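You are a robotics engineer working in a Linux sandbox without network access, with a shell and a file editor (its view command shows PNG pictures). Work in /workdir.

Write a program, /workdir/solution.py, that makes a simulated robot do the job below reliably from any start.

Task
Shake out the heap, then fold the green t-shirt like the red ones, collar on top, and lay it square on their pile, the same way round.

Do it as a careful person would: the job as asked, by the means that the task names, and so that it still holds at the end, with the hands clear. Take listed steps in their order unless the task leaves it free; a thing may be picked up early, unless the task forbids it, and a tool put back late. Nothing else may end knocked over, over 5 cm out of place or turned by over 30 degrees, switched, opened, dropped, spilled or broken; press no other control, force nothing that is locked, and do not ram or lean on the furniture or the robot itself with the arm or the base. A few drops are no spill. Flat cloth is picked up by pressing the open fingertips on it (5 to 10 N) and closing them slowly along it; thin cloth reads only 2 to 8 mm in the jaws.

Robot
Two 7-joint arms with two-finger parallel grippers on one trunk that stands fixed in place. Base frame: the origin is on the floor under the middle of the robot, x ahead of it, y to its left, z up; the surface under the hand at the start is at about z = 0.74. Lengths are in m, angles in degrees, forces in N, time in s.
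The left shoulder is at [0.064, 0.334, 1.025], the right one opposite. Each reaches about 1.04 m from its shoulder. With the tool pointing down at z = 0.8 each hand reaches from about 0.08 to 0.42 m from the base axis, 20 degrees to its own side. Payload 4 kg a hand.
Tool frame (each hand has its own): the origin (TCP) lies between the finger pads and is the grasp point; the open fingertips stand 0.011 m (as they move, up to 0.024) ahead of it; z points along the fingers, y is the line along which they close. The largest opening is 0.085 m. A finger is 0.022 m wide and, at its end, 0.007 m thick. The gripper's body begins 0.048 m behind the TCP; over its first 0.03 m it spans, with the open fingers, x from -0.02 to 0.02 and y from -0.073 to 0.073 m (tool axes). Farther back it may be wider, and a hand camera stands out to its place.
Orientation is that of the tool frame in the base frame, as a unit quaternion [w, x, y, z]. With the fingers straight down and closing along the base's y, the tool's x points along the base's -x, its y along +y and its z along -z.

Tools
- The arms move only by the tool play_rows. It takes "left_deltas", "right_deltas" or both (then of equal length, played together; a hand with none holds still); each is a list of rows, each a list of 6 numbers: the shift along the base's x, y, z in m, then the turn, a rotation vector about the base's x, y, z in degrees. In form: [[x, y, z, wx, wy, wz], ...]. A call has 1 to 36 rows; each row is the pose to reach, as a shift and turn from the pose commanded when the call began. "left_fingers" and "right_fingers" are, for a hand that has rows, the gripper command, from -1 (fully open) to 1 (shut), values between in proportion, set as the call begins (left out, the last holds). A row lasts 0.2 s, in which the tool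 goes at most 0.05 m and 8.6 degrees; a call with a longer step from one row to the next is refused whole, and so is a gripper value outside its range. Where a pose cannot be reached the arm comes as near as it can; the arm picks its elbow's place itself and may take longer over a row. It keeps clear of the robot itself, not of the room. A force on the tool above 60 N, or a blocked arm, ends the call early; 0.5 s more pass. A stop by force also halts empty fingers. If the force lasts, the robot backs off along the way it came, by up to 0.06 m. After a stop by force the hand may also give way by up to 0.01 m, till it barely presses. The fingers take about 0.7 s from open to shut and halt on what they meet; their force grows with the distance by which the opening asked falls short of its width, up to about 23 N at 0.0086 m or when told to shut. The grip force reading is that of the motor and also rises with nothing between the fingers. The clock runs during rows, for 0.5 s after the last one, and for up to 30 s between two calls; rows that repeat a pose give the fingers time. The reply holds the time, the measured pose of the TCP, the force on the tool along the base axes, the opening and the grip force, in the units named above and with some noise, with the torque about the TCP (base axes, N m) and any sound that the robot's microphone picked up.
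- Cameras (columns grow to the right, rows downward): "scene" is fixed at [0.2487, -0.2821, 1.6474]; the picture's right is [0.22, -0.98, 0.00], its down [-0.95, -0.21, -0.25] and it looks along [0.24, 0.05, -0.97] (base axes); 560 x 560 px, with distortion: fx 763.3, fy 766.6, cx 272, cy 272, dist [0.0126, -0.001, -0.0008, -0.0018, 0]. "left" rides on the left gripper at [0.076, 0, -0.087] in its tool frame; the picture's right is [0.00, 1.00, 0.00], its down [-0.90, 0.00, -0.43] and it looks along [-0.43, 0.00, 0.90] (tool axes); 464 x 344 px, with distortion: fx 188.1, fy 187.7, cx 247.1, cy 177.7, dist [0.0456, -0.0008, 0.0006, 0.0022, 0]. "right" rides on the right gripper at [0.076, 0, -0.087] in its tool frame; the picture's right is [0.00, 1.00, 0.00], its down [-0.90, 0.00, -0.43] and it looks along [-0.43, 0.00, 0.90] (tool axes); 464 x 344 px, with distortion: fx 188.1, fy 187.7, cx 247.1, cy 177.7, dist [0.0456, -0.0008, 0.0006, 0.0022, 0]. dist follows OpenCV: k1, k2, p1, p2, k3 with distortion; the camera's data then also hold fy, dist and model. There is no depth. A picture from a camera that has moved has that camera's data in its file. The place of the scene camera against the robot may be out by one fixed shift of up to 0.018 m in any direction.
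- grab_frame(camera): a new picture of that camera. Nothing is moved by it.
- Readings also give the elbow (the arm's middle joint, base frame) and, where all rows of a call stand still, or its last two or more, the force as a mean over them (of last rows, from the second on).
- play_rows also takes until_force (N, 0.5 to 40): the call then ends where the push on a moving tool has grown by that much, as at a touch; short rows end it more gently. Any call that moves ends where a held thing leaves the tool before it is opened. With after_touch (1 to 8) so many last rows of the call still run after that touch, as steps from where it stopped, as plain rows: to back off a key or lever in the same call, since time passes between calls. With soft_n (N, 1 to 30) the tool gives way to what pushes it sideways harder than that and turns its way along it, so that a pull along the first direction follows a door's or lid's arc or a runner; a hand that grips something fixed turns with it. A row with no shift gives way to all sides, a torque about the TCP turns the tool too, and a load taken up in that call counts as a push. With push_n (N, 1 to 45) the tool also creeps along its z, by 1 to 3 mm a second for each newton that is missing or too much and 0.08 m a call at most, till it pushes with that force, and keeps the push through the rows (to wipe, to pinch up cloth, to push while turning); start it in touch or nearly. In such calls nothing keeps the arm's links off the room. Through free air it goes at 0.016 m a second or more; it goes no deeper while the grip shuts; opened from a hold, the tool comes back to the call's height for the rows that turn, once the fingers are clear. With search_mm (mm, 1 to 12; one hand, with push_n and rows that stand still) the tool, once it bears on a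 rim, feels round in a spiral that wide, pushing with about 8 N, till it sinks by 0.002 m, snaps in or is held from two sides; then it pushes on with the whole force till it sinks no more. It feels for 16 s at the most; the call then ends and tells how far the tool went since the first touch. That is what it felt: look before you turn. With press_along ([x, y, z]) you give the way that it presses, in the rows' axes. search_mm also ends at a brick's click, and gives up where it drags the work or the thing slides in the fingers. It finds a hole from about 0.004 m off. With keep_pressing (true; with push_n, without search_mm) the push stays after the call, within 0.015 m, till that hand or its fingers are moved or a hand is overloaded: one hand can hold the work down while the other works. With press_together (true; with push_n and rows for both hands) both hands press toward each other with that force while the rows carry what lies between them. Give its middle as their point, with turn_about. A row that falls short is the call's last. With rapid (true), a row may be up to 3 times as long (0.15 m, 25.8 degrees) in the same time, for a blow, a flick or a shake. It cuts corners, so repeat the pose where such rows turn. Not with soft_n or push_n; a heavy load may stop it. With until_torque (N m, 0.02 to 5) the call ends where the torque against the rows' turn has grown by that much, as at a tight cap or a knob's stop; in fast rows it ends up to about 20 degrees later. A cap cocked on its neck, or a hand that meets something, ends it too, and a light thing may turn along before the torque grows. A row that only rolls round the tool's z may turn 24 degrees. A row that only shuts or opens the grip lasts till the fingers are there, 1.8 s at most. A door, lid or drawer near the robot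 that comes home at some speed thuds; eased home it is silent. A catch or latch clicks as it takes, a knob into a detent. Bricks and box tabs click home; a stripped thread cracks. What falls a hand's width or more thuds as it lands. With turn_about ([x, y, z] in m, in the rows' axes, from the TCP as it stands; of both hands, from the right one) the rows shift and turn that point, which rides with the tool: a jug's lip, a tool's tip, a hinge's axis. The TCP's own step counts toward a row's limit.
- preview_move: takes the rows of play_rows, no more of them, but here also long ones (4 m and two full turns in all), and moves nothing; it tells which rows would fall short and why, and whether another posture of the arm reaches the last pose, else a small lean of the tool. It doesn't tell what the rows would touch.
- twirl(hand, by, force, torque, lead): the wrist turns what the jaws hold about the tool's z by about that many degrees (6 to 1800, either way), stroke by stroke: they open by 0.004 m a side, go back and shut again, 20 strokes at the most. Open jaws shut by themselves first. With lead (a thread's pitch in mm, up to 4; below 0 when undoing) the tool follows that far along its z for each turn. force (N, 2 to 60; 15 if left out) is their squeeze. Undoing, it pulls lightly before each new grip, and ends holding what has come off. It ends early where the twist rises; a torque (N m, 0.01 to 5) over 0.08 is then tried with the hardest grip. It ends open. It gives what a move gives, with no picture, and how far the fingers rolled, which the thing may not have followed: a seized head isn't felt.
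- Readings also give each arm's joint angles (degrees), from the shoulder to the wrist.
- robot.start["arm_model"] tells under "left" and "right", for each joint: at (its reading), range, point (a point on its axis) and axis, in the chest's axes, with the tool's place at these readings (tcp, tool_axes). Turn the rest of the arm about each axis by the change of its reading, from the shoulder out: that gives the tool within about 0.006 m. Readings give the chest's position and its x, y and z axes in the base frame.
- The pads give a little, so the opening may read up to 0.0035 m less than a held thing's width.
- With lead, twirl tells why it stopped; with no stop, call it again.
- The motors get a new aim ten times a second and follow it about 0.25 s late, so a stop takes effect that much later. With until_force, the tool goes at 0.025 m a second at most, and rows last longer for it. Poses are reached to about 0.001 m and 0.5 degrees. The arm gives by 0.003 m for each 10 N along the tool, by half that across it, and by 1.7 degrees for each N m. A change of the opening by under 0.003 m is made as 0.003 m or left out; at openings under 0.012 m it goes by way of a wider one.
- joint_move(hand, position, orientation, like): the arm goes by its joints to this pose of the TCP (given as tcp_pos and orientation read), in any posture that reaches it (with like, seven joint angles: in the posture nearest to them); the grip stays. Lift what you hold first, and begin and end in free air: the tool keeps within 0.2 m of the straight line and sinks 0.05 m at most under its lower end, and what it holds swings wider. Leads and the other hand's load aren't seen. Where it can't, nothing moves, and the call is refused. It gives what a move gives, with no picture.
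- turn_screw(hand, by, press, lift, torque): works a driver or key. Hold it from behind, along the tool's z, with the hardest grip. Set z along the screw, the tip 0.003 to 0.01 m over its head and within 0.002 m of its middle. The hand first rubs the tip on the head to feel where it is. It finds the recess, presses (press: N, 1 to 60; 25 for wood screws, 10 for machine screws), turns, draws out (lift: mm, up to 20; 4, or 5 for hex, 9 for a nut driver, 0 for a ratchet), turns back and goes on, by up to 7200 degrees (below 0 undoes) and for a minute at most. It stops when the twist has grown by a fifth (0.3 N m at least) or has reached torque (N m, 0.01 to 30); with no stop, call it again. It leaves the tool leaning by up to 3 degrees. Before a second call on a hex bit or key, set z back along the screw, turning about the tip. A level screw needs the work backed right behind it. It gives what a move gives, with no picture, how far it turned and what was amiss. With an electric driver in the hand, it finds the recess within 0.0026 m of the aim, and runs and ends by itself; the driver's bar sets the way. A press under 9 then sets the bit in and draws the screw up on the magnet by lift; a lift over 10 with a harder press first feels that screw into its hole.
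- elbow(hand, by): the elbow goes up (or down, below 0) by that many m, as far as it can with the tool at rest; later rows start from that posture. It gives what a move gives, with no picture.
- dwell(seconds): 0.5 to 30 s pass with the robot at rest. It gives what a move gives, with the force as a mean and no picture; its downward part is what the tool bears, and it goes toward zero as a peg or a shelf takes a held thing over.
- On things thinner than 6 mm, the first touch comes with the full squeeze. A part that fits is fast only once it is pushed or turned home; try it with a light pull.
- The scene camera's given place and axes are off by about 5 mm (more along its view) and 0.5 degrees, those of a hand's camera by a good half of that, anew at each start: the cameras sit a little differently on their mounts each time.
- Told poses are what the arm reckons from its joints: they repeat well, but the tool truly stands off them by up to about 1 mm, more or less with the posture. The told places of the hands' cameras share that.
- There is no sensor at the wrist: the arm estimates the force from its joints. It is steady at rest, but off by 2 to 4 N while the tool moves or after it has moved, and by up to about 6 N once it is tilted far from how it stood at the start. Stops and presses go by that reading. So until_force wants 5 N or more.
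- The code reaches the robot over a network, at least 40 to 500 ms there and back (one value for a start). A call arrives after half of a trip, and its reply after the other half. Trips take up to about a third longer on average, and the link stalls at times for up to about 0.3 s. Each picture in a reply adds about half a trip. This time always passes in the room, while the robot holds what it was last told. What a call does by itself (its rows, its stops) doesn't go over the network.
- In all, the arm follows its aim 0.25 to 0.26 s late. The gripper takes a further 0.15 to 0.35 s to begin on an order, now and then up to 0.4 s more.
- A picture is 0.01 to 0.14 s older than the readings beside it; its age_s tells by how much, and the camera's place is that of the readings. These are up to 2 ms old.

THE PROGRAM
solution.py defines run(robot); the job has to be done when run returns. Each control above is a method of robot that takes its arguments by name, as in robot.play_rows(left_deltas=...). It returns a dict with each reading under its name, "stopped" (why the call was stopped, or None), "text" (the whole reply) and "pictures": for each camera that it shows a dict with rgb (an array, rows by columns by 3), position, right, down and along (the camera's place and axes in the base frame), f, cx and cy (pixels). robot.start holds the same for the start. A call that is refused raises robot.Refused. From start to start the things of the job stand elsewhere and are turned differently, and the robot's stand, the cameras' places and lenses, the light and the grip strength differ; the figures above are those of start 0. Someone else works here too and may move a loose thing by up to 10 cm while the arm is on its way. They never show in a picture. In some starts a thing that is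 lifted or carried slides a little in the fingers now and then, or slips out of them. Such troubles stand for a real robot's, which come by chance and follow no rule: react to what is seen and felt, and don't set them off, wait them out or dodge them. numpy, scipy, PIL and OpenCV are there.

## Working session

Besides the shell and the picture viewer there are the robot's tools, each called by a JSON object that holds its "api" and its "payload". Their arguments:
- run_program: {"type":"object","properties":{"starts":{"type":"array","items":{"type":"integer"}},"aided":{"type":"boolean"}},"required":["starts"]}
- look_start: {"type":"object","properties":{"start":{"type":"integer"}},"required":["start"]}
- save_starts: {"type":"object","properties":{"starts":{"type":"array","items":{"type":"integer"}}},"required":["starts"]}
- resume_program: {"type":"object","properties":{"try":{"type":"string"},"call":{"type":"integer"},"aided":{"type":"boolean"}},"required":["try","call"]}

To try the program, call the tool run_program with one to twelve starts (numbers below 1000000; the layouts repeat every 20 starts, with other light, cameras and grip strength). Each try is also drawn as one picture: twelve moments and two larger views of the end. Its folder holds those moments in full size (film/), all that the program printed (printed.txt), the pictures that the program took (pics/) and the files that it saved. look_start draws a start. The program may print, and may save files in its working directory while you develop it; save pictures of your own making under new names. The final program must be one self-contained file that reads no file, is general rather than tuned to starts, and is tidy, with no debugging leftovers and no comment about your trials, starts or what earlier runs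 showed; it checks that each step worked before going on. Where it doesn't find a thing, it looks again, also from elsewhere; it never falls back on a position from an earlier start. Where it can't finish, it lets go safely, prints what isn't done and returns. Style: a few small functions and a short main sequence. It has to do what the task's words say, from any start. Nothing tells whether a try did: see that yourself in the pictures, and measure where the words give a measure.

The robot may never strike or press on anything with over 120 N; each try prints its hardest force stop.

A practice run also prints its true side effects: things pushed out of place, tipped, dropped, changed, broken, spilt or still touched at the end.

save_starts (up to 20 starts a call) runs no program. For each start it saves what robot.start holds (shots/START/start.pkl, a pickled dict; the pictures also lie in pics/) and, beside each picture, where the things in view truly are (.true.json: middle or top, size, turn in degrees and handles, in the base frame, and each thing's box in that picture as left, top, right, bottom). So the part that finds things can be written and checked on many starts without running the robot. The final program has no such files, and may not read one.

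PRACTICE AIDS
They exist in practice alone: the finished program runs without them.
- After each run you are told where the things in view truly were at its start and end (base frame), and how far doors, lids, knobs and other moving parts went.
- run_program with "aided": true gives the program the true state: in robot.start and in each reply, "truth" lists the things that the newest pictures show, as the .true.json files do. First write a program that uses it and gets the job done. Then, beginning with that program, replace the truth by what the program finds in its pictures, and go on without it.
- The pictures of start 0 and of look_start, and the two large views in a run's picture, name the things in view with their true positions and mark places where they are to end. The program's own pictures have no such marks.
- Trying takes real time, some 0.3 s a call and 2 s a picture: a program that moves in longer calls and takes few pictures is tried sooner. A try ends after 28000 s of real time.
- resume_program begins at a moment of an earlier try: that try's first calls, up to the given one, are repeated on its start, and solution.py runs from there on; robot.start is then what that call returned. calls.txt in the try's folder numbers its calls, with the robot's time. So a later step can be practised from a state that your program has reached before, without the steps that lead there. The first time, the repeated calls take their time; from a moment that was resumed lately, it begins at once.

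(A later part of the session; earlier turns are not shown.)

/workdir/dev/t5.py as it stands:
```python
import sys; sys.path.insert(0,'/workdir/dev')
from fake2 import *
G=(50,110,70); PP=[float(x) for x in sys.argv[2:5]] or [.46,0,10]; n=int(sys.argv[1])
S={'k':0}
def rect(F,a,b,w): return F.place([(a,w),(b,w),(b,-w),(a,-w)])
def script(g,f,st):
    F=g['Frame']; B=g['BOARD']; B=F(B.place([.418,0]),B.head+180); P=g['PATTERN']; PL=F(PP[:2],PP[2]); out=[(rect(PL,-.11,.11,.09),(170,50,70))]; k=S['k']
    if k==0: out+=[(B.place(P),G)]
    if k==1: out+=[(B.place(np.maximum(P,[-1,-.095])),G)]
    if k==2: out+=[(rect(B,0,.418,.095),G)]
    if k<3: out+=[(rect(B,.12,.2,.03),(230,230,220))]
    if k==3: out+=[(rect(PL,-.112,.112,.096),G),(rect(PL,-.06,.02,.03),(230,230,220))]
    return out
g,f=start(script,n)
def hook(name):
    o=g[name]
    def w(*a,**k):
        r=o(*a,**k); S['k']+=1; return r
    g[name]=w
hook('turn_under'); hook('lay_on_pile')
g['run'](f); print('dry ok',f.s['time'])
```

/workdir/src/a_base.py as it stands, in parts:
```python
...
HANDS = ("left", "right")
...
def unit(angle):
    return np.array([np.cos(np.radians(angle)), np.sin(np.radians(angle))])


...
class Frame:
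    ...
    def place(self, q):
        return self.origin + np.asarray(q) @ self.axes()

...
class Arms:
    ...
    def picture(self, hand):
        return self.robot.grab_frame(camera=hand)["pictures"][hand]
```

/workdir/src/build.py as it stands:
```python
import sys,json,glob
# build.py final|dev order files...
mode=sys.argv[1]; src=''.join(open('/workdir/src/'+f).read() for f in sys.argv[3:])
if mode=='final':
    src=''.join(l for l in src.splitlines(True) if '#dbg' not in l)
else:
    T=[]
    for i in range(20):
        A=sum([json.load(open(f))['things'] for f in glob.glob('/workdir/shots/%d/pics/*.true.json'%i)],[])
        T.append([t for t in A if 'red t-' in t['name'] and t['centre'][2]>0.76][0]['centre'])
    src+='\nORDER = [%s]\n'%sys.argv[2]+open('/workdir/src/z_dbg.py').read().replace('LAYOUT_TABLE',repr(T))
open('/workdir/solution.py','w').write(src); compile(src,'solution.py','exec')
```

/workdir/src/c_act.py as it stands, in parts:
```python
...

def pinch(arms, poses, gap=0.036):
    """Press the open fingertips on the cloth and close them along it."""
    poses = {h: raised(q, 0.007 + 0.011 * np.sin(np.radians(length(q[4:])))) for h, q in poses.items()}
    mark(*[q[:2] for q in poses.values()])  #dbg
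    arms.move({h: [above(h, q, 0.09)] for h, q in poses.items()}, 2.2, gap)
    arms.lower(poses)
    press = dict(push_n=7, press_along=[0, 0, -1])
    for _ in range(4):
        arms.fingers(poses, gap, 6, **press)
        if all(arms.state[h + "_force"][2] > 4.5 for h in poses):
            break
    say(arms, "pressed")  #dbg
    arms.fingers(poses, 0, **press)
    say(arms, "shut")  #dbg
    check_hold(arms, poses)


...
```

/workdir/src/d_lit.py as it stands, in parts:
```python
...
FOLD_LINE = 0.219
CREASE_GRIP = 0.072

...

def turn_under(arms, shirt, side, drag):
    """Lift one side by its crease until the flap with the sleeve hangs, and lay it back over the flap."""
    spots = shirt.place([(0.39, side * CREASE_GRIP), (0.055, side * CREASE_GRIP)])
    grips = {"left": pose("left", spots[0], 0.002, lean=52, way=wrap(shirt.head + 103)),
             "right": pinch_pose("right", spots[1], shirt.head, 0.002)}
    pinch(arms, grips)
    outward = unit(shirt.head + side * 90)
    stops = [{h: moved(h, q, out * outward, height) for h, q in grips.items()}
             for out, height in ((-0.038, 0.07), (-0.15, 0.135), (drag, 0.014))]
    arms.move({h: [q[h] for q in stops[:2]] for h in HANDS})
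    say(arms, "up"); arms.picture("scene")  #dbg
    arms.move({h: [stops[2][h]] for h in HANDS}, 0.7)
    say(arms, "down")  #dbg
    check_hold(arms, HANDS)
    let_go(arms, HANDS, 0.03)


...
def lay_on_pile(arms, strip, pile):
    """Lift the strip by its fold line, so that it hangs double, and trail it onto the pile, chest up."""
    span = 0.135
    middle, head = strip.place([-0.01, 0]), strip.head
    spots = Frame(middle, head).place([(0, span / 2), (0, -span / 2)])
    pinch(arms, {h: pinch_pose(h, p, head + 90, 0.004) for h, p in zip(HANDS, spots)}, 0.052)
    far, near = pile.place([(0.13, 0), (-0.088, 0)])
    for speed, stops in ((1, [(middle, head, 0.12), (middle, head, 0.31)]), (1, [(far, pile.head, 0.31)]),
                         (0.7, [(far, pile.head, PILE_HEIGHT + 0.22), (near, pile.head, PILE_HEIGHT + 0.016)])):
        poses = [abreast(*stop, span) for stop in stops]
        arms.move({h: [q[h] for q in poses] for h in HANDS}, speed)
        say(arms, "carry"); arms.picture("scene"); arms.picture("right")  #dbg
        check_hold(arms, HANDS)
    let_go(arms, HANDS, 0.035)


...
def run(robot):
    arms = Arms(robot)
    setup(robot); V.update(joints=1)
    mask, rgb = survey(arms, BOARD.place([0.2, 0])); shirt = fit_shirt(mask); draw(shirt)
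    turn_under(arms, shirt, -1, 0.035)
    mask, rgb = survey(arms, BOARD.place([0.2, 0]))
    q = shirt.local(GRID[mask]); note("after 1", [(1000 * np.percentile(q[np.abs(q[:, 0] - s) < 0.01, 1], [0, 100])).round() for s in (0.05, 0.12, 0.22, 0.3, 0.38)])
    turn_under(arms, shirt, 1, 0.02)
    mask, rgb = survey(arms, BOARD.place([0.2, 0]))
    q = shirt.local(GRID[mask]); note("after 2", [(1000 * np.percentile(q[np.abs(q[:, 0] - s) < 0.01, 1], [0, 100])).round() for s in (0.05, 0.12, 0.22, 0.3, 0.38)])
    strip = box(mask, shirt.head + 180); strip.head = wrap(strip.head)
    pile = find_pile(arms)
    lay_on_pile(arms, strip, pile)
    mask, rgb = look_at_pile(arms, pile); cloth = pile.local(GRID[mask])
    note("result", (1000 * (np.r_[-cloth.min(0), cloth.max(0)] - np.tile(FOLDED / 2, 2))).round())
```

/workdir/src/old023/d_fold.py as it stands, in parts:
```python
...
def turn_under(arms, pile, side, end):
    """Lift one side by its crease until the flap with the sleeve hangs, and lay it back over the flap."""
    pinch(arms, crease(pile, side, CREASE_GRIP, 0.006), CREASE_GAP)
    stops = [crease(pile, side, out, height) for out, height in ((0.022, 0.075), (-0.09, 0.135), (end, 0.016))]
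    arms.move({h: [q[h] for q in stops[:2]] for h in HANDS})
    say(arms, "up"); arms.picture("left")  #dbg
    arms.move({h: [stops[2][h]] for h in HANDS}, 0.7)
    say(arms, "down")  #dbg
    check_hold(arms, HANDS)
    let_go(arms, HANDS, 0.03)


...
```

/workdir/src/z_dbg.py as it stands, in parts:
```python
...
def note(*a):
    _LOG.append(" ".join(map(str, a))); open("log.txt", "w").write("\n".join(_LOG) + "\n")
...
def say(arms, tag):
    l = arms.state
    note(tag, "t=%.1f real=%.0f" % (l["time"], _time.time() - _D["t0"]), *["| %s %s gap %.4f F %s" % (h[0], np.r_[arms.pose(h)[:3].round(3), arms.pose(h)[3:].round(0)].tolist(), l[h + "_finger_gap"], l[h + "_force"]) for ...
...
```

{"api": "resume_program", "payload": {"try": "026_start97", "call": 35, "aided": true}}

```text
start 97: the program ran to its end; ended at 193 s after 48 calls; force stops 0; side effects: none; picture: runs/028_start97/film.png
truly, at the start (base frame, m): green t-shirt middle [0.492, -0.352, 0.77], its own corners (two of the hem, then the upper outer ends) [[0.562, -0.344, 0.742], [0.507, -0.351, 0.741], [0.455, -0.251, 0.741], [0.551, -0.428, 0.741]], the middle of its top edge [0.405, -0.326, 0.744], 20% lying open; folded red t-shirt middle [0.419, -0.03, 0.771], turned -97.0 degrees; folded red t-shirt middle [0.429, -0.034, 0.75], turned -99.0 degrees; address label middle [0.408, 0.31, 0.815], turned -90.0 degrees; label feeder middle [0.451, 0.31, 0.777], turned -90.0 degrees
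truly, at the end (base frame, m): green t-shirt middle [0.41, -0.025, 0.791], its own corners (two of the hem, then the upper outer ends) [[0.491, 0.082, 0.751], [0.488, -0.142, 0.76], [0.458, -0.053, 0.787], [0.472, -0.027, 0.787]], the middle of its top edge [0.525, -0.034, 0.783], 34% lying open; folded red t-shirt middle [0.419, -0.03, 0.771], turned -97.0 degrees; folded red t-shirt middle [0.429, -0.034, 0.75], turned -99.0 degrees
truly, parts that move: red mailer right inner wall turns from 90 (shut) to 0 (open) degrees: 0 at the start, 0 to 0 on the way, 0 at the end; red mailer right lid wing turns from 90 (shut) to 0 (open) degrees: 0 at the start, 0 to 0 on the way, 0 at the end; red mailer right wall top turns from 90 (shut) to 0 (open) degrees: 0 at the start, 0 to 0 on the way, 0 at the end
```

```bash
cd /workdir/runs/028_start97; cut -c1-250 log.txt; ls . pics; cat > /workdir/dev/lv.py <<'E'
import sys,glob,cv2,numpy as np
d=sys.argv[1]; ims=[]
for f in sorted(glob.glob(d+'/v*.png')):
    im=cv2.imread(f)
    if 'pile' in f: continue
    ims.append(cv2.resize(im[200:450,75:325],(400,400)) if 'end' in f else cv2.resize(im[120:440,240:560],(400,400)))
for f in sorted(glob.glob(d+'/pics/*scene.png')+glob.glob(d+'/pics/*right.png')):
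    if 'scene' in f or len(sys.argv)>2: ims.append(cv2.resize(cv2.imread(f),(400,400)))
while len(ims)%4: ims.append(ims[0]*0)
cv2.imwrite('/tmp/a.png',np.vstack([np.hstack(ims[i:i+4]) for i in range(0,len(ims),4)]))
E
python /workdir/dev/lv.py .
```

```text
layout 17
view v01_survey.png t=93.7
   truth [[0.319, -0.309, 0.742], [0.382, -0.586, 0.741], [0.661, -0.544, 0.741], [0.609, -0.226, 0.741]] [0.737, -0.386, 0.742] 0.9 0.766 [[0.314, -0.299, 0.742], [0.376, -0.589, 0.747], [0.723, -0.557, 0.749], [0.641, -0.197, 0.749]]
view v02_survey.png t=95.1
   truth [[0.319, -0.309, 0.742], [0.382, -0.586, 0.741], [0.661, -0.544, 0.741], [0.609, -0.226, 0.741]] [0.737, -0.386, 0.742] 0.9 0.766 [[0.314, -0.299, 0.742], [0.376, -0.589, 0.747], [0.723, -0.557, 0.749], [0.641, -0.197, 0.749]]
pressed t=106.0 real=439 | l [0.356, -0.372, 0.011, 114.0, 21.0, -49.0] gap 0.0365 F [-0.2, 3.4, 7.2] | r [0.686, -0.309, 0.002, 190.0, 0.0, 0.0] gap 0.0365 F [-0.8, 2.3, 6.2] [57, 61, -16, 95, -14, -29, 24] [-10, 62, -28, 63, 28, 61, -8]
shut t=111.8 real=473 | l [0.356, -0.373, 0.012, 113.0, 21.0, -49.0] gap 0.0029 F [-1.3, -0.4, 7.2] | r [0.688, -0.309, 0.003, 191.0, 0.0, 0.0] gap 0.0032 F [-1.4, 1.3, 7.0] [57, 62, -16, 95, -13, -30, 24] [-10, 62, -28, 62, 28, 61, -8]
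up t=114.2 real=486 | l [0.384, -0.512, 0.124, 113.0, 20.0, -46.0] gap 0.0023 F [1.1, -0.5, -3.0] | r [0.712, -0.455, 0.129, 190.0, 2.0, -0.0] gap 0.0032 F [-1.5, 2.6, 0.8] [76, 62, 15, 58, -32, 12, 20] [-20, 58, -29, 45, 25, 80, 10]
down t=117.4 real=503 | l [0.35, -0.336, 0.014, 114.0, 21.0, -48.0] gap 0.0023 F [1.2, 2.3, -3.3] | r [0.68, -0.275, 0.014, 191.0, 1.0, -0.0] gap 0.0032 F [1.5, 1.4, 0.2] [55, 59, -18, 102, -14, -33, 25] [-7, 60, -27, 64, 27, 61, -10]
view v03_survey.png t=122.9
   truth [[0.335, -0.37, 0.76], [0.368, -0.549, 0.741], [0.651, -0.517, 0.741], [0.645, -0.372, 0.741]] [0.729, -0.339, 0.742] 0.68 0.774 [[0.323, -0.323, 0.753], [0.361, -0.552, 0.747], [0.703, -0.534, 0.747], [0.703, -0.254, 0.75]]
after 1 [array([-121.,  120.]), array([-118.,  158.]), array([-119.,  116.]), array([-118.,  114.]), array([-132.,  109.])]
pressed t=133.4 real=545 | l [0.382, -0.514, 0.01, 113.0, 20.0, -49.0] gap 0.0368 F [-0.3, 3.6, 6.4] | r [0.713, -0.45, 0.001, 190.0, 1.0, 0.0] gap 0.0368 F [-0.3, 0.9, 6.9] [71, 72, 3, 59, -3, -4, -2] [-20, 66, -26, 51, 26, 66, 8]
shut t=135.7 real=562 | l [0.383, -0.516, 0.011, 113.0, 21.0, -49.0] gap 0.0035 F [0.0, 1.6, 5.2] | r [0.713, -0.45, 0.003, 190.0, 1.0, -0.0] gap 0.0032 F [-0.2, 3.2, 7.2] [72, 72, 4, 59, -3, -4, -2] [-20, 66, -26, 51, 26, 66, 8]
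  move ['left', 'right'] speed 1.0 miss 0.014 None [[68.1, 45.1, 1.5, 97.3, -0.8, -13.3, -0.3], [-8.2, 53.4, -26.5, 55.1, 21.4, 76.2, -3.3]] 
up t=138.2 real=576 | l [0.355, -0.358, 0.122, 113.0, 21.0, -46.0] gap 0.0032 F [2.3, 1.5, -4.0] | r [0.683, -0.303, 0.129, 191.0, -1.0, 0.0] gap 0.0032 F [-0.6, 1.6, -0.7] [68, 45, 2, 97, -1, -13, 0] [-8, 53, -26, 55, 21, 76, -3]
down t=141.4 real=595 | l [0.386, -0.531, 0.014, 114.0, 21.0, -48.0] gap 0.0032 F [2.5, 2.1, -3.0] | r [0.717, -0.469, 0.016, 190.0, 0.0, -0.0] gap 0.0032 F [0.9, 2.4, -0.1] [73, 74, 6, 52, -5, 2, -2] [-20, 67, -25, 47, 25, 70, 11]
view v04_survey.png t=149.1
   truth [[0.329, -0.377, 0.75], [0.356, -0.549, 0.742], [0.647, -0.382, 0.748], [0.641, -0.391, 0.742]] [0.729, -0.375, 0.742] 0.57 0.769 [[0.326, -0.337, 0.748], [0.348, -0.554, 0.746], [0.733, -0.47, 0.758], [0.708, -0.291, 0.755]]
after 2 [array([-90., 103.]), array([-90., 104.]), array([-97.,  98.]), array([-98.,  97.]), array([-118.,  118.])]
view v05_pile.png t=151.9
   truth [[0.329, -0.377, 0.75], [0.356, -0.549, 0.742], [0.647, -0.382, 0.748], [0.641, -0.391, 0.742]] [0.729, -0.375, 0.742] 0.57 0.769 [[0.326, -0.337, 0.748], [0.348, -0.554, 0.746], [0.733, -0.47, 0.758], [0.708, -0.291, 0.755]]
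pile [ 0.422 -0.028] -5.906150817871094
pressed t=164.0 real=644 | l [0.513, -0.349, 0.003, 103.0, 6.0, -27.0] gap 0.0531 F [-0.6, 3.2, 7.2] | r [0.536, -0.48, 0.001, 100.0, 0.0, -0.0] gap 0.0516 F [-1.9, 1.1, 6.6] [52, 69, 0, 46, -18, 41, 37] [-23, 46, -9, 95, 10, 39, -71]
shut t=169.7 real=680 | l [0.512, -0.351, 0.007, 103.0, 6.0, -27.0] gap 0.0043 F [-1.2, -0.3, 7.0] | r [0.537, -0.48, 0.004, 100.0, 0.0, -0.0] gap 0.0064 F [0.4, 3.3, 7.3] [52, 69, 1, 47, -18, 41, 36] [-23, 46, -9, 95, 10, 40, -71]
carry t=172.2 real=698 | l [0.512, -0.344, 0.3, 100.0, 7.0, -41.0] gap 0.0043 F [0.2, 0.3, -2.9] | r [0.533, -0.48, 0.307, 100.0, 0.0, -0.0] gap 0.0064 F [0.5, 1.6, -0.2] [45, 46, -7, 49, -20, 50, 40] [-24, 26, -11, 68, 5, 86, -66]
carry t=176.4 real=721 | l [0.558, 0.026, 0.31, 84.0, -2.0, -26.0] gap 0.0043 F [-0.6, 0.7, -1.4] | r [0.545, -0.108, 0.309, 84.0, -0.0, 0.0] gap 0.0064 F [-0.3, 1.8, 1.0] [12, 32, -10, 64, -20, 78, 79] [18, 32, -13, 59, 6, 90, -124]
carry t=180.2 real=749 | l [0.34, 0.049, 0.056, 84.0, -3.0, -26.0] gap 0.0043 F [1.1, -1.5, -0.2] | r [0.327, -0.087, 0.056, 84.0, 0.0, -0.0] gap 0.0064 F [-1.9, 2.3, 1.4] [4, 34, -28, 128, -38, 15, 106] [34, 29, -12, 120, 11, 32, -149]
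  reset left [ 71.5  20.9  44.2  60.  -15.8 100.2 -23.1] [58.2, 19.0, 20.9, 59.2, -7.1, 99.1, -29.9]
  reset right [-71.8  27.4 -63.8  83.3  24.5  84.5 -21.9] [-54.4, 18.5, -32.2, 83.9, 10.1, 80.4, -8.4]
view v06_end.png t=192.3
   truth [[0.491, 0.082, 0.751], [0.488, -0.142, 0.76], [0.458, -0.053, 0.787], [0.472, -0.027, 0.787]] [0.525, -0.034, 0.783] 0.34 0.82 [[0.312, -0.116, 0.792], [0.488, -0.147, 0.769], [0.511, 0.077, 0.762], [0.324, 0.079, 0.784]]
  G hem [[58, 116, -31], [78, -107, -22]] slv [[39, -22, 5], [50, 6, 5]] neck [104, 4, 1] top 38 open 0.34 cor [[-100, -99, 10], [78, -112, -13], [78, 113, -20], [-108, 96, 2]]
  R ([-2, -3, -11], -1) ([8, -6, -32], -3)
result [-5. 20. -3. 25.]
.:
calls.txt
film
film.png
log.txt
pics
printed.txt
raw01_survey.png
raw02_survey.png
raw03_survey.png
raw04_survey.png
raw05_pile.png
raw06_end.png
solution.py
v01_survey.png
v02_survey.png
v03_survey.png
v04_survey.png
v05_pile.png
v06_end.png

pics:
050_right.json
050_right.png
052_right.json
052_right.png
054_right.json
054_right.png
063_scene.json
063_scene.png
069_right.json
069_right.png
076_scene.json
076_scene.png
082_right.json
082_right.png
084_left.json
084_left.png
093_scene.json
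093_scene.png
094_right.json
094_right.png
096_scene.json
096_scene.png
097_right.json
097_right.png
099_scene.json
099_scene.png
100_right.json
100_right.png
107_left.json
107_left.png
```

View /tmp/a.png

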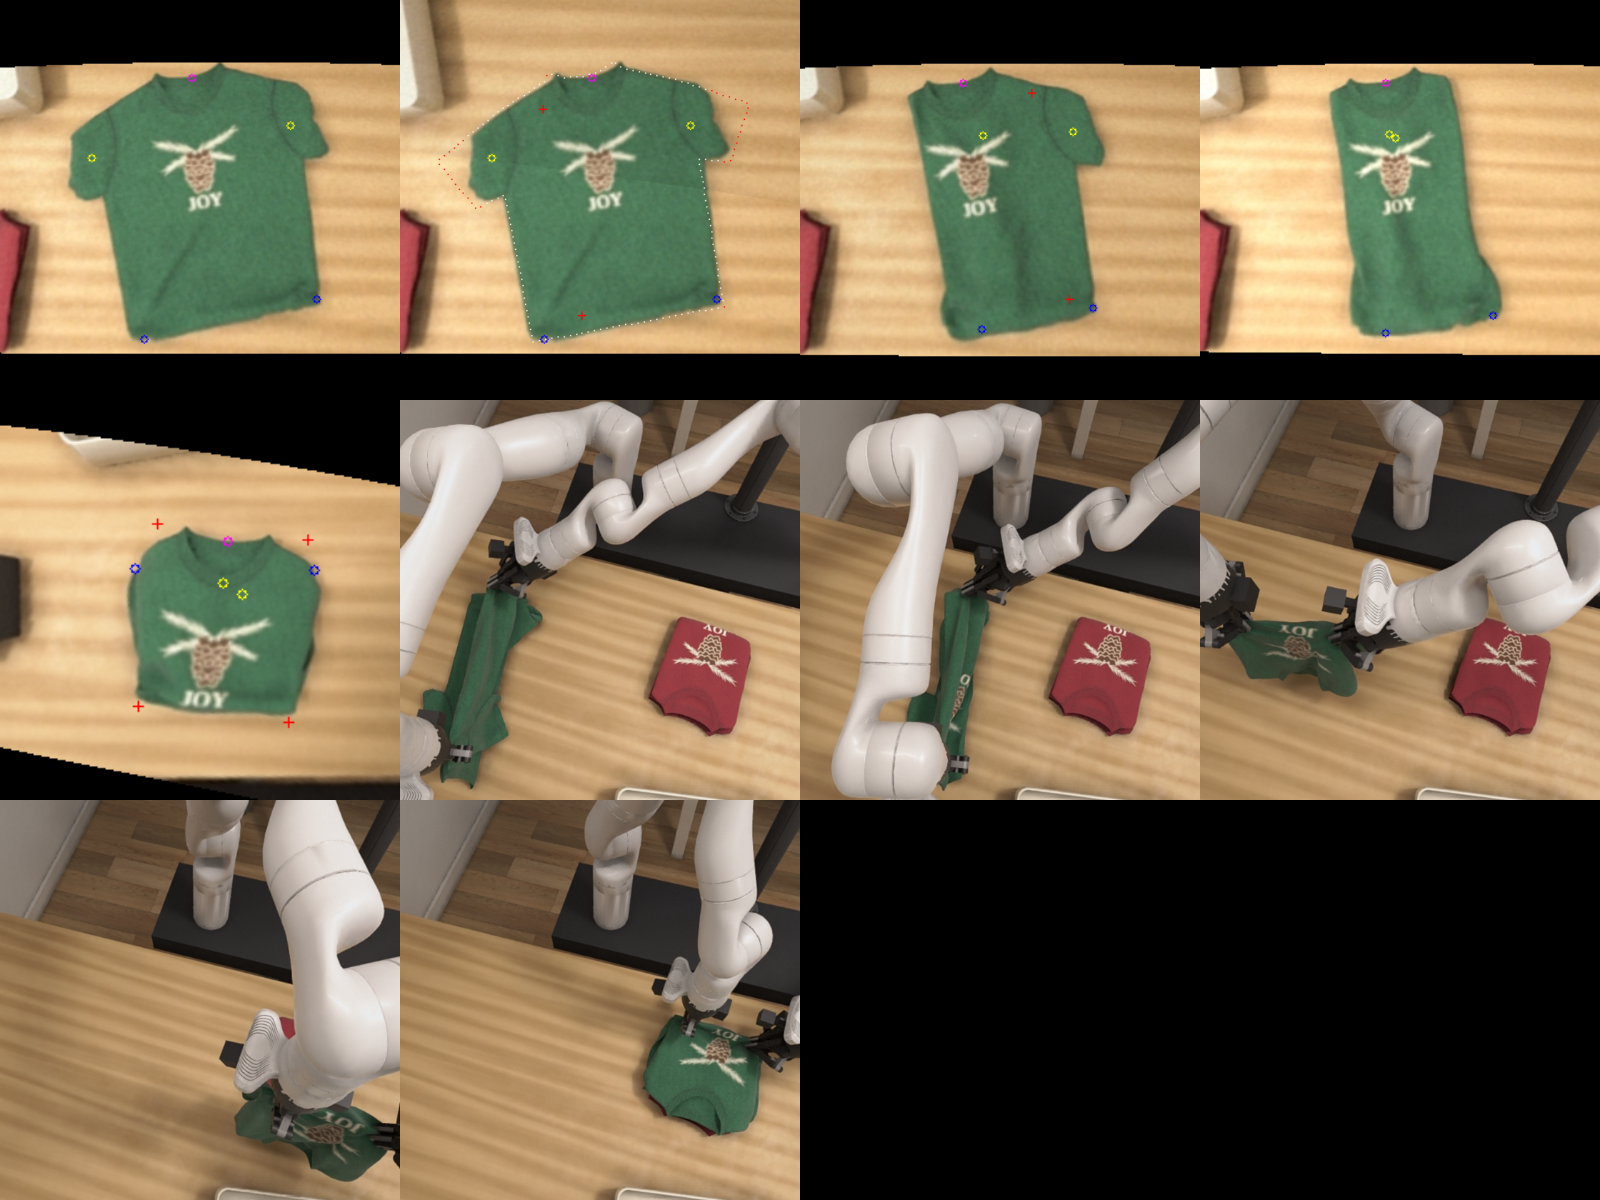

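```bash
cd /workdir/runs/028_start97; python - <<'E'
import cv2,numpy as np
a=[cv2.resize(cv2.imread('pics/%s_right.png'%k),(696,516)) for k in ('094','097','100')]
a.append(cv2.resize(cv2.imread('pics/107_left.png')[20:220,110:380],(696,516)))
cv2.imwrite('/tmp/a.png',np.vstack([np.hstack(a[:2]),np.hstack(a[2:])]))
E
```

```text
(no output)
```

View /tmp/a.png

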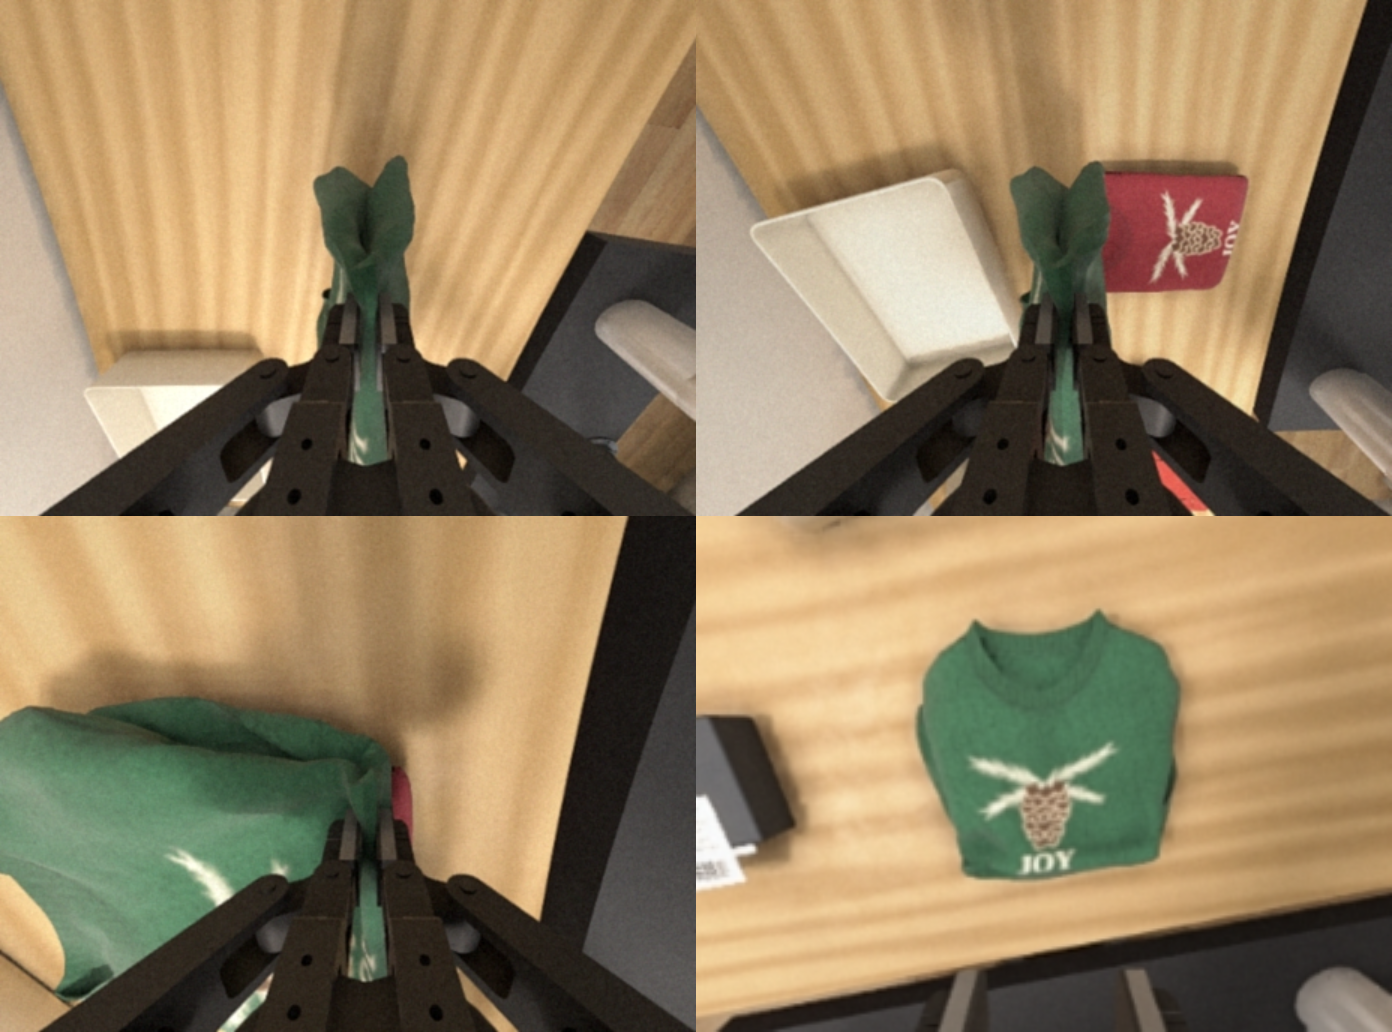

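```bash
cd /workdir/src; python - <<'E'
s=open('d_lit.py').read()
s=s.replace("CREASE_GRIP = 0.072","CREASE = np.array([(0.39, 0.044), (0.055, 0.056)])")
s=s.replace("spots = shirt.place([(0.39, side * CREASE_GRIP), (0.055, side * CREASE_GRIP)])","spots = shirt.place(CREASE * [1, side])")
s=s.replace("def turn_under(arms, shirt, side, drag):","def turn_under(arms, shirt, side, back, drag):")
s=s.replace("((-0.038, 0.07), (-0.15, 0.135), (drag, 0.014))","((-0.25 * back, 0.065), (-back, 0.125), (drag, 0.014))")
s=s.replace("span = 0.135","span = 0.125")
s=s.replace("turn_under(arms, shirt, -1, 0.035)","turn_under(arms, shirt, -1, 0.15, 0.03)").replace("turn_under(arms, shirt, 1, 0.02)","turn_under(arms, shirt, 1, 0.12, 0.015)")
s=s.replace("""    turn_under(arms, shirt, 1,""","""    shirt.origin = shirt.origin + (0.08 - q[np.abs(q[:, 0] - 0.08) < 0.03, 1].min() * -1) * unit(shirt.head + 90) * 0
    turn_under(arms, shirt, 1,""") if 0 else s
s=s.replace("""    turn_under(arms, shirt, 1,""","""    shirt.origin = shirt.place([0, np.percentile(q[np.abs(q[:, 0] - 0.28) < 0.05, 1], 99.5) - 0.156])
    turn_under(arms, shirt, 1,""")
s=s.replace('say(arms, "carry"); arms.picture("scene"); arms.picture("right")','say(arms, "carry")').replace('say(arms, "up"); arms.picture("scene")','say(arms, "up"); arms.picture("left")')
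s=s.replace("""    note("result", (1000 * (np.r_[-cloth""","""    arms.picture("scene")
    note("result", (1000 * (np.r_[-cloth""")
open('d_lit.py','w').write(s)
E
python build.py dev 0 a_base.py b_see.py c_act.py d_lit.py; cd /tmp/dry; python /workdir/dev/t5.py 4
```

```text
near arms 0.12 [ 0.37 -0.52  0.88] [ 0.7  -0.47  0.89] ['move', 'turn_under', 'w', 'run']
dry ok 47.25
```

{"api": "resume_program", "payload": {"try": "026_start97", "call": 35, "aided": true}}

```text
start 97: the program ran to its end; ended at 191 s after 45 calls; force stops 0; side effects: none; picture: runs/029_start97/film.png
truly, at the start (base frame, m): green t-shirt middle [0.492, -0.352, 0.77], its own corners (two of the hem, then the upper outer ends) [[0.562, -0.344, 0.742], [0.507, -0.351, 0.741], [0.455, -0.251, 0.741], [0.551, -0.428, 0.741]], the middle of its top edge [0.405, -0.326, 0.744], 20% lying open; folded red t-shirt middle [0.419, -0.03, 0.771], turned -97.0 degrees; folded red t-shirt middle [0.429, -0.034, 0.75], turned -99.0 degrees; address label middle [0.408, 0.31, 0.815], turned -90.0 degrees; label feeder middle [0.451, 0.31, 0.777], turned -90.0 degrees
truly, at the end (base frame, m): green t-shirt middle [0.424, -0.033, 0.797], its own corners (two of the hem, then the upper outer ends) [[0.515, 0.056, 0.775], [0.498, -0.065, 0.786], [0.482, -0.019, 0.783], [0.494, 0.008, 0.789]], the middle of its top edge [0.527, -0.091, 0.78], 28% lying open; folded red t-shirt middle [0.419, -0.03, 0.771], turned -97.0 degrees; folded red t-shirt middle [0.429, -0.034, 0.75], turned -99.0 degrees
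truly, parts that move: red mailer right inner wall turns from 90 (shut) to 0 (open) degrees: 0 at the start, 0 to 0 on the way, 0 at the end; red mailer right wall top turns from 90 (shut) to 0 (open) degrees: 0 at the start, 0 to 0 on the way, 0 at the end; red mailer right outer wall turns from 90 (shut) to 0 (open) degrees: -0 at the start, -0 to -0 on the way, -0 at the end; red mailer right back ear turns from 90 (shut) to 0 (open) degrees: 0 at the start, 0 to 0 on the way, 0 at the end; red mailer right lid wing turns from 90 (shut) to 0 (open) degrees: 0 at the start, 0 to 0 on the way, 0 at the end
```

```bash
cd /workdir/runs/029_start97; grep -v '^   truth\|reset' log.txt | cut -c1-200; python /workdir/dev/lv.py .
```

```text
layout 17
view v01_survey.png t=93.7
view v02_survey.png t=95.1
pressed t=105.3 real=25 | l [0.362, -0.4, 0.011, 114.0, 21.0, -49.0] gap 0.0365 F [0.6, 2.1, 6.8] | r [0.689, -0.325, 0.001, 190.0, 0.0, 0.0] gap 0.0368 F [-2.3, 1.8, 7.6] [60, 62, -12, 89, -14, -25, 
shut t=111.0 real=58 | l [0.362, -0.401, 0.012, 113.0, 21.0, -49.0] gap 0.0035 F [-2.0, 2.0, 7.5] | r [0.69, -0.326, 0.003, 190.0, 0.0, 0.0] gap 0.0035 F [-1.1, 1.5, 7.0] [60, 63, -12, 89, -14, -25, 2
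  move ['left', 'right'] speed 1.0 miss 0.013 None [[75.6, 66.3, 15.6, 49.2, -27.5, 15.6, 14.0], [-21.4, 59.5, -29.2, 43.8, 25.6, 79.3, 11.4]] 
up t=113.6 real=73 | l [0.389, -0.538, 0.114, 113.0, 20.0, -47.0] gap 0.0032 F [0.9, 0.7, -3.8] | r [0.715, -0.472, 0.122, 190.0, 2.0, -1.0] gap 0.0035 F [-0.3, 1.9, -0.3] [76, 66, 16, 49, -28, 16, 14
down t=116.7 real=94 | l [0.356, -0.367, 0.014, 113.0, 21.0, -48.0] gap 0.0032 F [2.0, 0.8, -1.1] | r [0.683, -0.297, 0.013, 190.0, 0.0, 0.0] gap 0.0035 F [1.6, 1.0, -0.4] [59, 60, -13, 95, -13, -27, 
view v03_survey.png t=122.9
after 1 [array([-99., 133.]), array([-96., 162.]), array([-97., 122.]), array([-97., 121.]), array([-100.,  119.])]
pressed t=133.0 real=139 | l [0.372, -0.452, 0.01, 113.0, 21.0, -48.0] gap 0.0365 F [-0.4, 4.1, 5.9] | r [0.703, -0.4, 0.002, 190.0, 0.0, 0.0] gap 0.0368 F [-0.3, 2.5, 7.0] [69, 66, 0, 76, -7, -14, 6]
shut t=135.8 real=160 | l [0.373, -0.453, 0.011, 113.0, 21.0, -49.0] gap 0.0032 F [2.1, 2.0, 5.5] | r [0.703, -0.4, 0.004, 190.0, 0.0, 0.0] gap 0.0035 F [-0.7, 3.3, 7.3] [69, 66, 0, 76, -7, -15, 6] [-
  move ['left', 'right'] speed 1.0 miss 0.014 None [[63.7, 43.9, -3.6, 104.2, -4.2, -19.0, 6.2], [-7.3, 53.7, -28.7, 57.0, 23.7, 74.6, -7.3]] 
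up t=137.7 real=172 | l [0.348, -0.326, 0.112, 113.0, 20.0, -47.0] gap 0.0032 F [2.5, 1.5, -3.5] | r [0.68, -0.283, 0.12, 190.0, -0.0, -0.0] gap 0.0035 F [-0.9, 1.4, -0.8] [64, 44, -4, 104, -4, -19, 6
down t=140.1 real=192 | l [0.374, -0.465, 0.015, 113.0, 20.0, -48.0] gap 0.0032 F [1.6, 0.6, -3.0] | r [0.706, -0.416, 0.014, 190.0, 0.0, -0.0] gap 0.0035 F [-1.0, 1.5, 1.6] [69, 66, 0, 73, -8, -10, 6
view v04_survey.png t=146.1
view v05_survey.png t=147.4
after 2 [array([-47.,  82.]), array([-54.,  78.]), array([-68.,  76.]), array([-76.,  70.]), array([-84.,  69.])]
view v06_pile.png t=149.5
pile [ 0.422 -0.028] -5.906150817871094
pressed t=162.6 real=258 | l [0.504, -0.318, 0.001, 99.0, 3.0, -22.0] gap 0.0519 F [-0.8, 1.4, 7.0] | r [0.523, -0.438, 0.001, 98.0, 0.0, -0.0] gap 0.0513 F [-0.4, 2.5, 7.7] [52, 68, 2, 48, -19, 46, 4
shut t=168.3 real=300 | l [0.502, -0.319, 0.005, 99.0, 3.0, -23.0] gap 0.0052 F [-0.4, -1.2, 6.4] | r [0.522, -0.439, 0.005, 98.0, 0.0, -0.0] gap 0.0067 F [-0.6, 2.5, 7.3] [52, 67, 2, 48, -19, 46, 41]
carry t=171.4 real=319 | l [0.504, -0.312, 0.303, 98.0, 5.0, -36.0] gap 0.0023 F [-0.3, 0.1, -3.1] | r [0.52, -0.44, 0.307, 98.0, -0.0, 0.0] gap 0.0064 F [0.7, 1.2, 1.2] [46, 45, -1, 47, -22, 59, 41] 
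carry t=174.5 real=337 | l [0.558, 0.02, 0.309, 84.0, -3.0, -26.0] gap 0.0023 F [-0.5, -0.5, -0.2] | r [0.544, -0.105, 0.311, 84.0, -0.0, -0.0] gap 0.0064 F [-0.3, 4.3, 1.2] [14, 33, -6, 63, -22, 79, 
carry t=177.6 real=363 | l [0.341, 0.044, 0.057, 84.0, -2.0, -26.0] gap 0.0023 F [-0.2, -0.5, -1.5] | r [0.328, -0.081, 0.056, 84.0, 0.0, -0.0] gap 0.0064 F [2.4, 1.8, 1.1] [7, 33, -25, 128, -43, 16, 
view v07_end.png t=190.0
  G hem [[84, 93, -7], [80, -29, 4]] slv [[59, 15, 1], [68, 43, 7]] neck [111, -52, -2] top 40 open 0.28 cor [[-98, -85, 15], [113, -101, 2], [85, 109, 5], [-93, 70, 12]]
  R ([-3, -3, -11], -1) ([8, -5, -32], -3)
result [-14.  10.   4.  12.]
```

View /tmp/a.png

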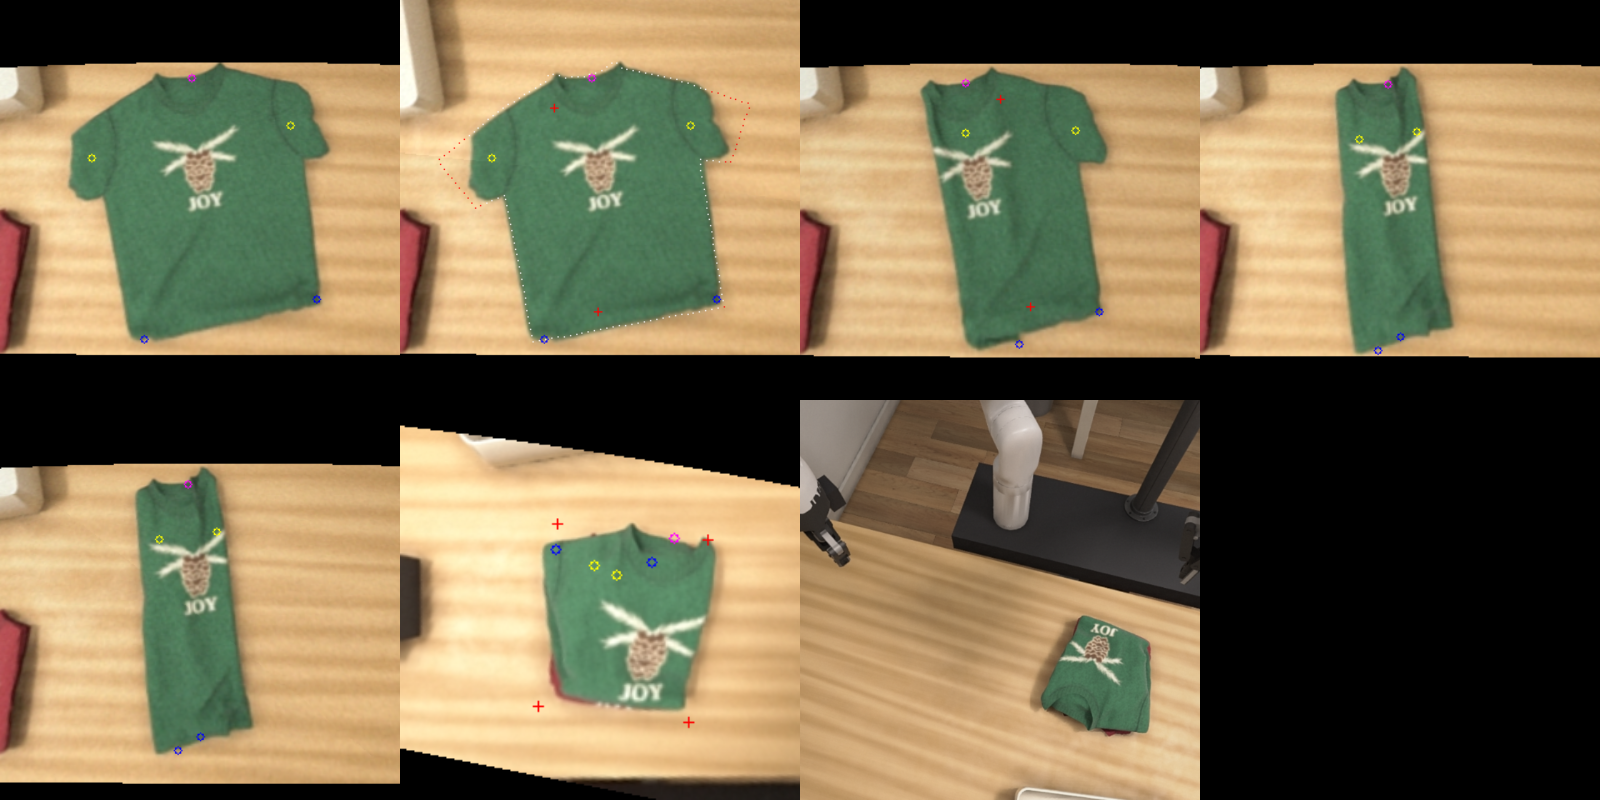

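```bash
cd /workdir/src; python - <<'E'
s=open('d_lit.py').read()
s=s.replace("[(0.39, 0.044), (0.055, 0.056)]","[(0.39, 0.054), (0.055, 0.07)]")
s=s.replace("span = 0.125","span = 0.13")
s=s.replace("-1, 0.15, 0.03)","-1, 0.15, 0.025)").replace("1, 0.12, 0.015)","1, 0.13, 0.012)")
s=s.replace("for h, p in zip(HANDS, spots)}, 0.052)","for h, p in zip(HANDS, spots)}, 0.068, 10)")
s=s.replace("(-0.088, 0)","(-0.092, 0)")
open('d_lit.py','w').write(s)
s=open('c_act.py').read()
s=s.replace("def pinch(arms, poses, gap=0.036):","def pinch(arms, poses, gap=0.036, force=7):").replace("push_n=7,","push_n=force,").replace("> 4.5 for h","> force - 2.5 for h")
open('c_act.py','w').write(s)
E
python build.py dev 0 a_base.py b_see.py c_act.py d_lit.py; cd /tmp/dry; python /workdir/dev/t5.py 4
```

```text
near arms 0.12 [ 0.37 -0.51  0.88] [ 0.7  -0.46  0.89] ['move', 'turn_under', 'w', 'run']
dry ok 52.5
```

{"api": "resume_program", "payload": {"try": "026_start97", "call": 35, "aided": true}}

```text
start 97: the program ran to its end; ended at 186 s after 43 calls; force stops 0; side effects: none; picture: runs/030_start97/film.png
truly, at the start (base frame, m): green t-shirt middle [0.492, -0.352, 0.77], its own corners (two of the hem, then the upper outer ends) [[0.562, -0.344, 0.742], [0.507, -0.351, 0.741], [0.455, -0.251, 0.741], [0.551, -0.428, 0.741]], the middle of its top edge [0.405, -0.326, 0.744], 20% lying open; folded red t-shirt middle [0.419, -0.03, 0.771], turned -97.0 degrees; folded red t-shirt middle [0.429, -0.034, 0.75], turned -99.0 degrees; address label middle [0.408, 0.31, 0.815], turned -90.0 degrees; label feeder middle [0.451, 0.31, 0.777], turned -90.0 degrees
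truly, at the end (base frame, m): green t-shirt middle [0.417, -0.025, 0.799], its own corners (two of the hem, then the upper outer ends) [[0.514, 0.055, 0.784], [0.476, -0.053, 0.785], [0.477, -0.006, 0.786], [0.512, 0.012, 0.785]], the middle of its top edge [0.522, -0.077, 0.783], 28% lying open; folded red t-shirt middle [0.419, -0.03, 0.771], turned -97.0 degrees; folded red t-shirt middle [0.429, -0.034, 0.75], turned -99.0 degrees
truly, parts that move: red mailer right inner wall turns from 90 (shut) to 0 (open) degrees: 0 at the start, 0 to 0 on the way, 0 at the end; red mailer right wall top turns from 90 (shut) to 0 (open) degrees: 0 at the start, 0 to 0 on the way, 0 at the end; red mailer right outer wall turns from 90 (shut) to 0 (open) degrees: -0 at the start, -0 to -0 on the way, -0 at the end; red mailer right back ear turns from 90 (shut) to 0 (open) degrees: 0 at the start, 0 to 0 on the way, 0 at the end; red mailer right lid wing turns from 90 (shut) to 0 (open) degrees: 0 at the start, 0 to 0 on the way, 0 at the end
```

```bash
cd /workdir/runs/030_start97; grep -v '^   truth\|reset\|^view' log.txt | cut -c1-180; python /workdir/dev/lv.py .
```

```text
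layout 17
pressed t=106.1 real=28 | l [0.362, -0.389, 0.011, 114.0, 21.0, -49.0] gap 0.0365 F [-0.7, 4.4, 6.9] | r [0.686, -0.312, 0.001, 191.0, -0.0, -0.0] gap 0.0368 F [-0.7, 1.3, 5.9] [60
shut t=107.6 real=38 | l [0.363, -0.39, 0.011, 114.0, 21.0, -49.0] gap 0.0035 F [0.2, 1.4, 7.3] | r [0.688, -0.311, 0.003, 191.0, 0.0, 0.0] gap 0.0035 F [-1.4, 1.3, 8.2] [60, 62, -
up t=110.1 real=54 | l [0.385, -0.53, 0.116, 113.0, 20.0, -47.0] gap 0.0032 F [1.9, 0.4, -3.1] | r [0.711, -0.46, 0.12, 190.0, 2.0, -0.0] gap 0.0035 F [-0.4, 2.5, 1.2] [76, 65, 15,
down t=112.5 real=70 | l [0.356, -0.363, 0.015, 113.0, 21.0, -48.0] gap 0.0032 F [1.4, -1.1, -0.6] | r [0.683, -0.287, 0.014, 190.0, 0.0, -0.0] gap 0.0035 F [0.3, 2.3, 0.1] [58, 60
after 1 [array([-112.,  133.]), array([-111.,  164.]), array([-110.,  120.]), array([-108.,  120.]), array([-109.,  120.])]
pressed t=129.8 real=125 | l [0.373, -0.46, 0.01, 113.0, 21.0, -48.0] gap 0.0368 F [0.0, 3.0, 5.5] | r [0.705, -0.412, 0.002, 190.0, 0.0, -0.0] gap 0.0368 F [-2.9, 0.1, 6.8] [69, 6
shut t=135.5 real=177 | l [0.373, -0.462, 0.011, 113.0, 21.0, -49.0] gap 0.0035 F [-0.1, 0.3, 7.1] | r [0.705, -0.411, 0.003, 190.0, 0.0, 0.0] gap 0.0041 F [0.9, 1.3, 6.8] [70, 66,
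  move ['left', 'right'] speed 1.0 miss 0.016 None [[63.6, 43.8, -3.3, 104.8, -2.5, -19.6, 4.7], [-6.6, 53.2, -26.3, 57.1, 21.7, 74.1, -6.0]] 
up t=137.2 real=195 | l [0.348, -0.323, 0.11, 113.0, 20.0, -47.0] gap 0.0035 F [1.2, 0.7, -4.2] | r [0.68, -0.285, 0.121, 190.0, -0.0, -0.0] gap 0.0041 F [-1.0, 0.8, -0.8] [64, 44,
down t=139.6 real=219 | l [0.375, -0.469, 0.015, 113.0, 21.0, -48.0] gap 0.0035 F [1.6, 1.5, -2.7] | r [0.707, -0.424, 0.013, 191.0, 0.0, -0.0] gap 0.0041 F [0.5, 2.4, 1.3] [70, 66
after 2 [array([-54.,  92.]), array([-54.,  90.]), array([-55.,  82.]), array([-62.,  76.]), array([-67.,  74.])]
pile [ 0.422 -0.027] -6.7098388671875
pressed t=158.5 real=281 | l [0.507, -0.325, -0.002, 99.0, 4.0, -23.0] gap 0.0684 F [-1.1, 5.1, 9.5] | r [0.525, -0.452, -0.005, 98.0, -0.0, -0.0] gap 0.0693 F [-2.4, 1.8, 10.9] [5
shut t=164.2 real=326 | l [0.505, -0.328, 0.005, 99.0, 4.0, -24.0] gap 0.0035 F [-3.9, 0.3, 10.5] | r [0.525, -0.453, 0.003, 98.0, 0.0, 0.0] gap 0.0049 F [0.4, 2.1, 8.9] [52, 68, 2
  move ['left', 'right'] speed 1 miss 0.013 None [[46.5, 45.8, -1.3, 46.6, -22.6, 58.3, 41.5], [-8.8, 23.4, 9.5, 72.6, -3.5, 84.5, -64.1]] 
carry t=166.6 real=347 | l [0.506, -0.319, 0.298, 98.0, 5.0, -36.0] gap 0.0032 F [-0.5, 0.0, -3.0] | r [0.523, -0.451, 0.305, 98.0, -0.0, -0.0] gap 0.0049 F [1.7, 2.2, -1.4] [46, 4
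carry t=169.7 real=368 | l [0.558, 0.02, 0.31, 84.0, -3.0, -26.0] gap 0.0032 F [-0.4, 1.3, -1.9] | r [0.543, -0.107, 0.309, 83.0, 0.0, -0.0] gap 0.0049 F [-0.8, 2.0, 0.5] [14, 33, 
carry t=173.8 real=405 | l [0.339, 0.049, 0.057, 83.0, -3.0, -26.0] gap 0.0032 F [-0.1, 0.1, -0.4] | r [0.323, -0.082, 0.056, 83.0, -0.0, 0.0] gap 0.0049 F [-0.1, 2.3, 0.6] [8, 32,
  G hem [[82, 93, 2], [57, -19, 3]] slv [[52, 28, 4], [85, 50, 3]] neck [105, -38, 1] top 47 open 0.28 cor [[-109, -74, 22], [93, -113, 3], [82, 113, 19], [-103, 65, 14]]
  R ([-3, -3, -11], 0) ([8, -6, -32], -2)
result [-5. 13. -1. 22.]
```

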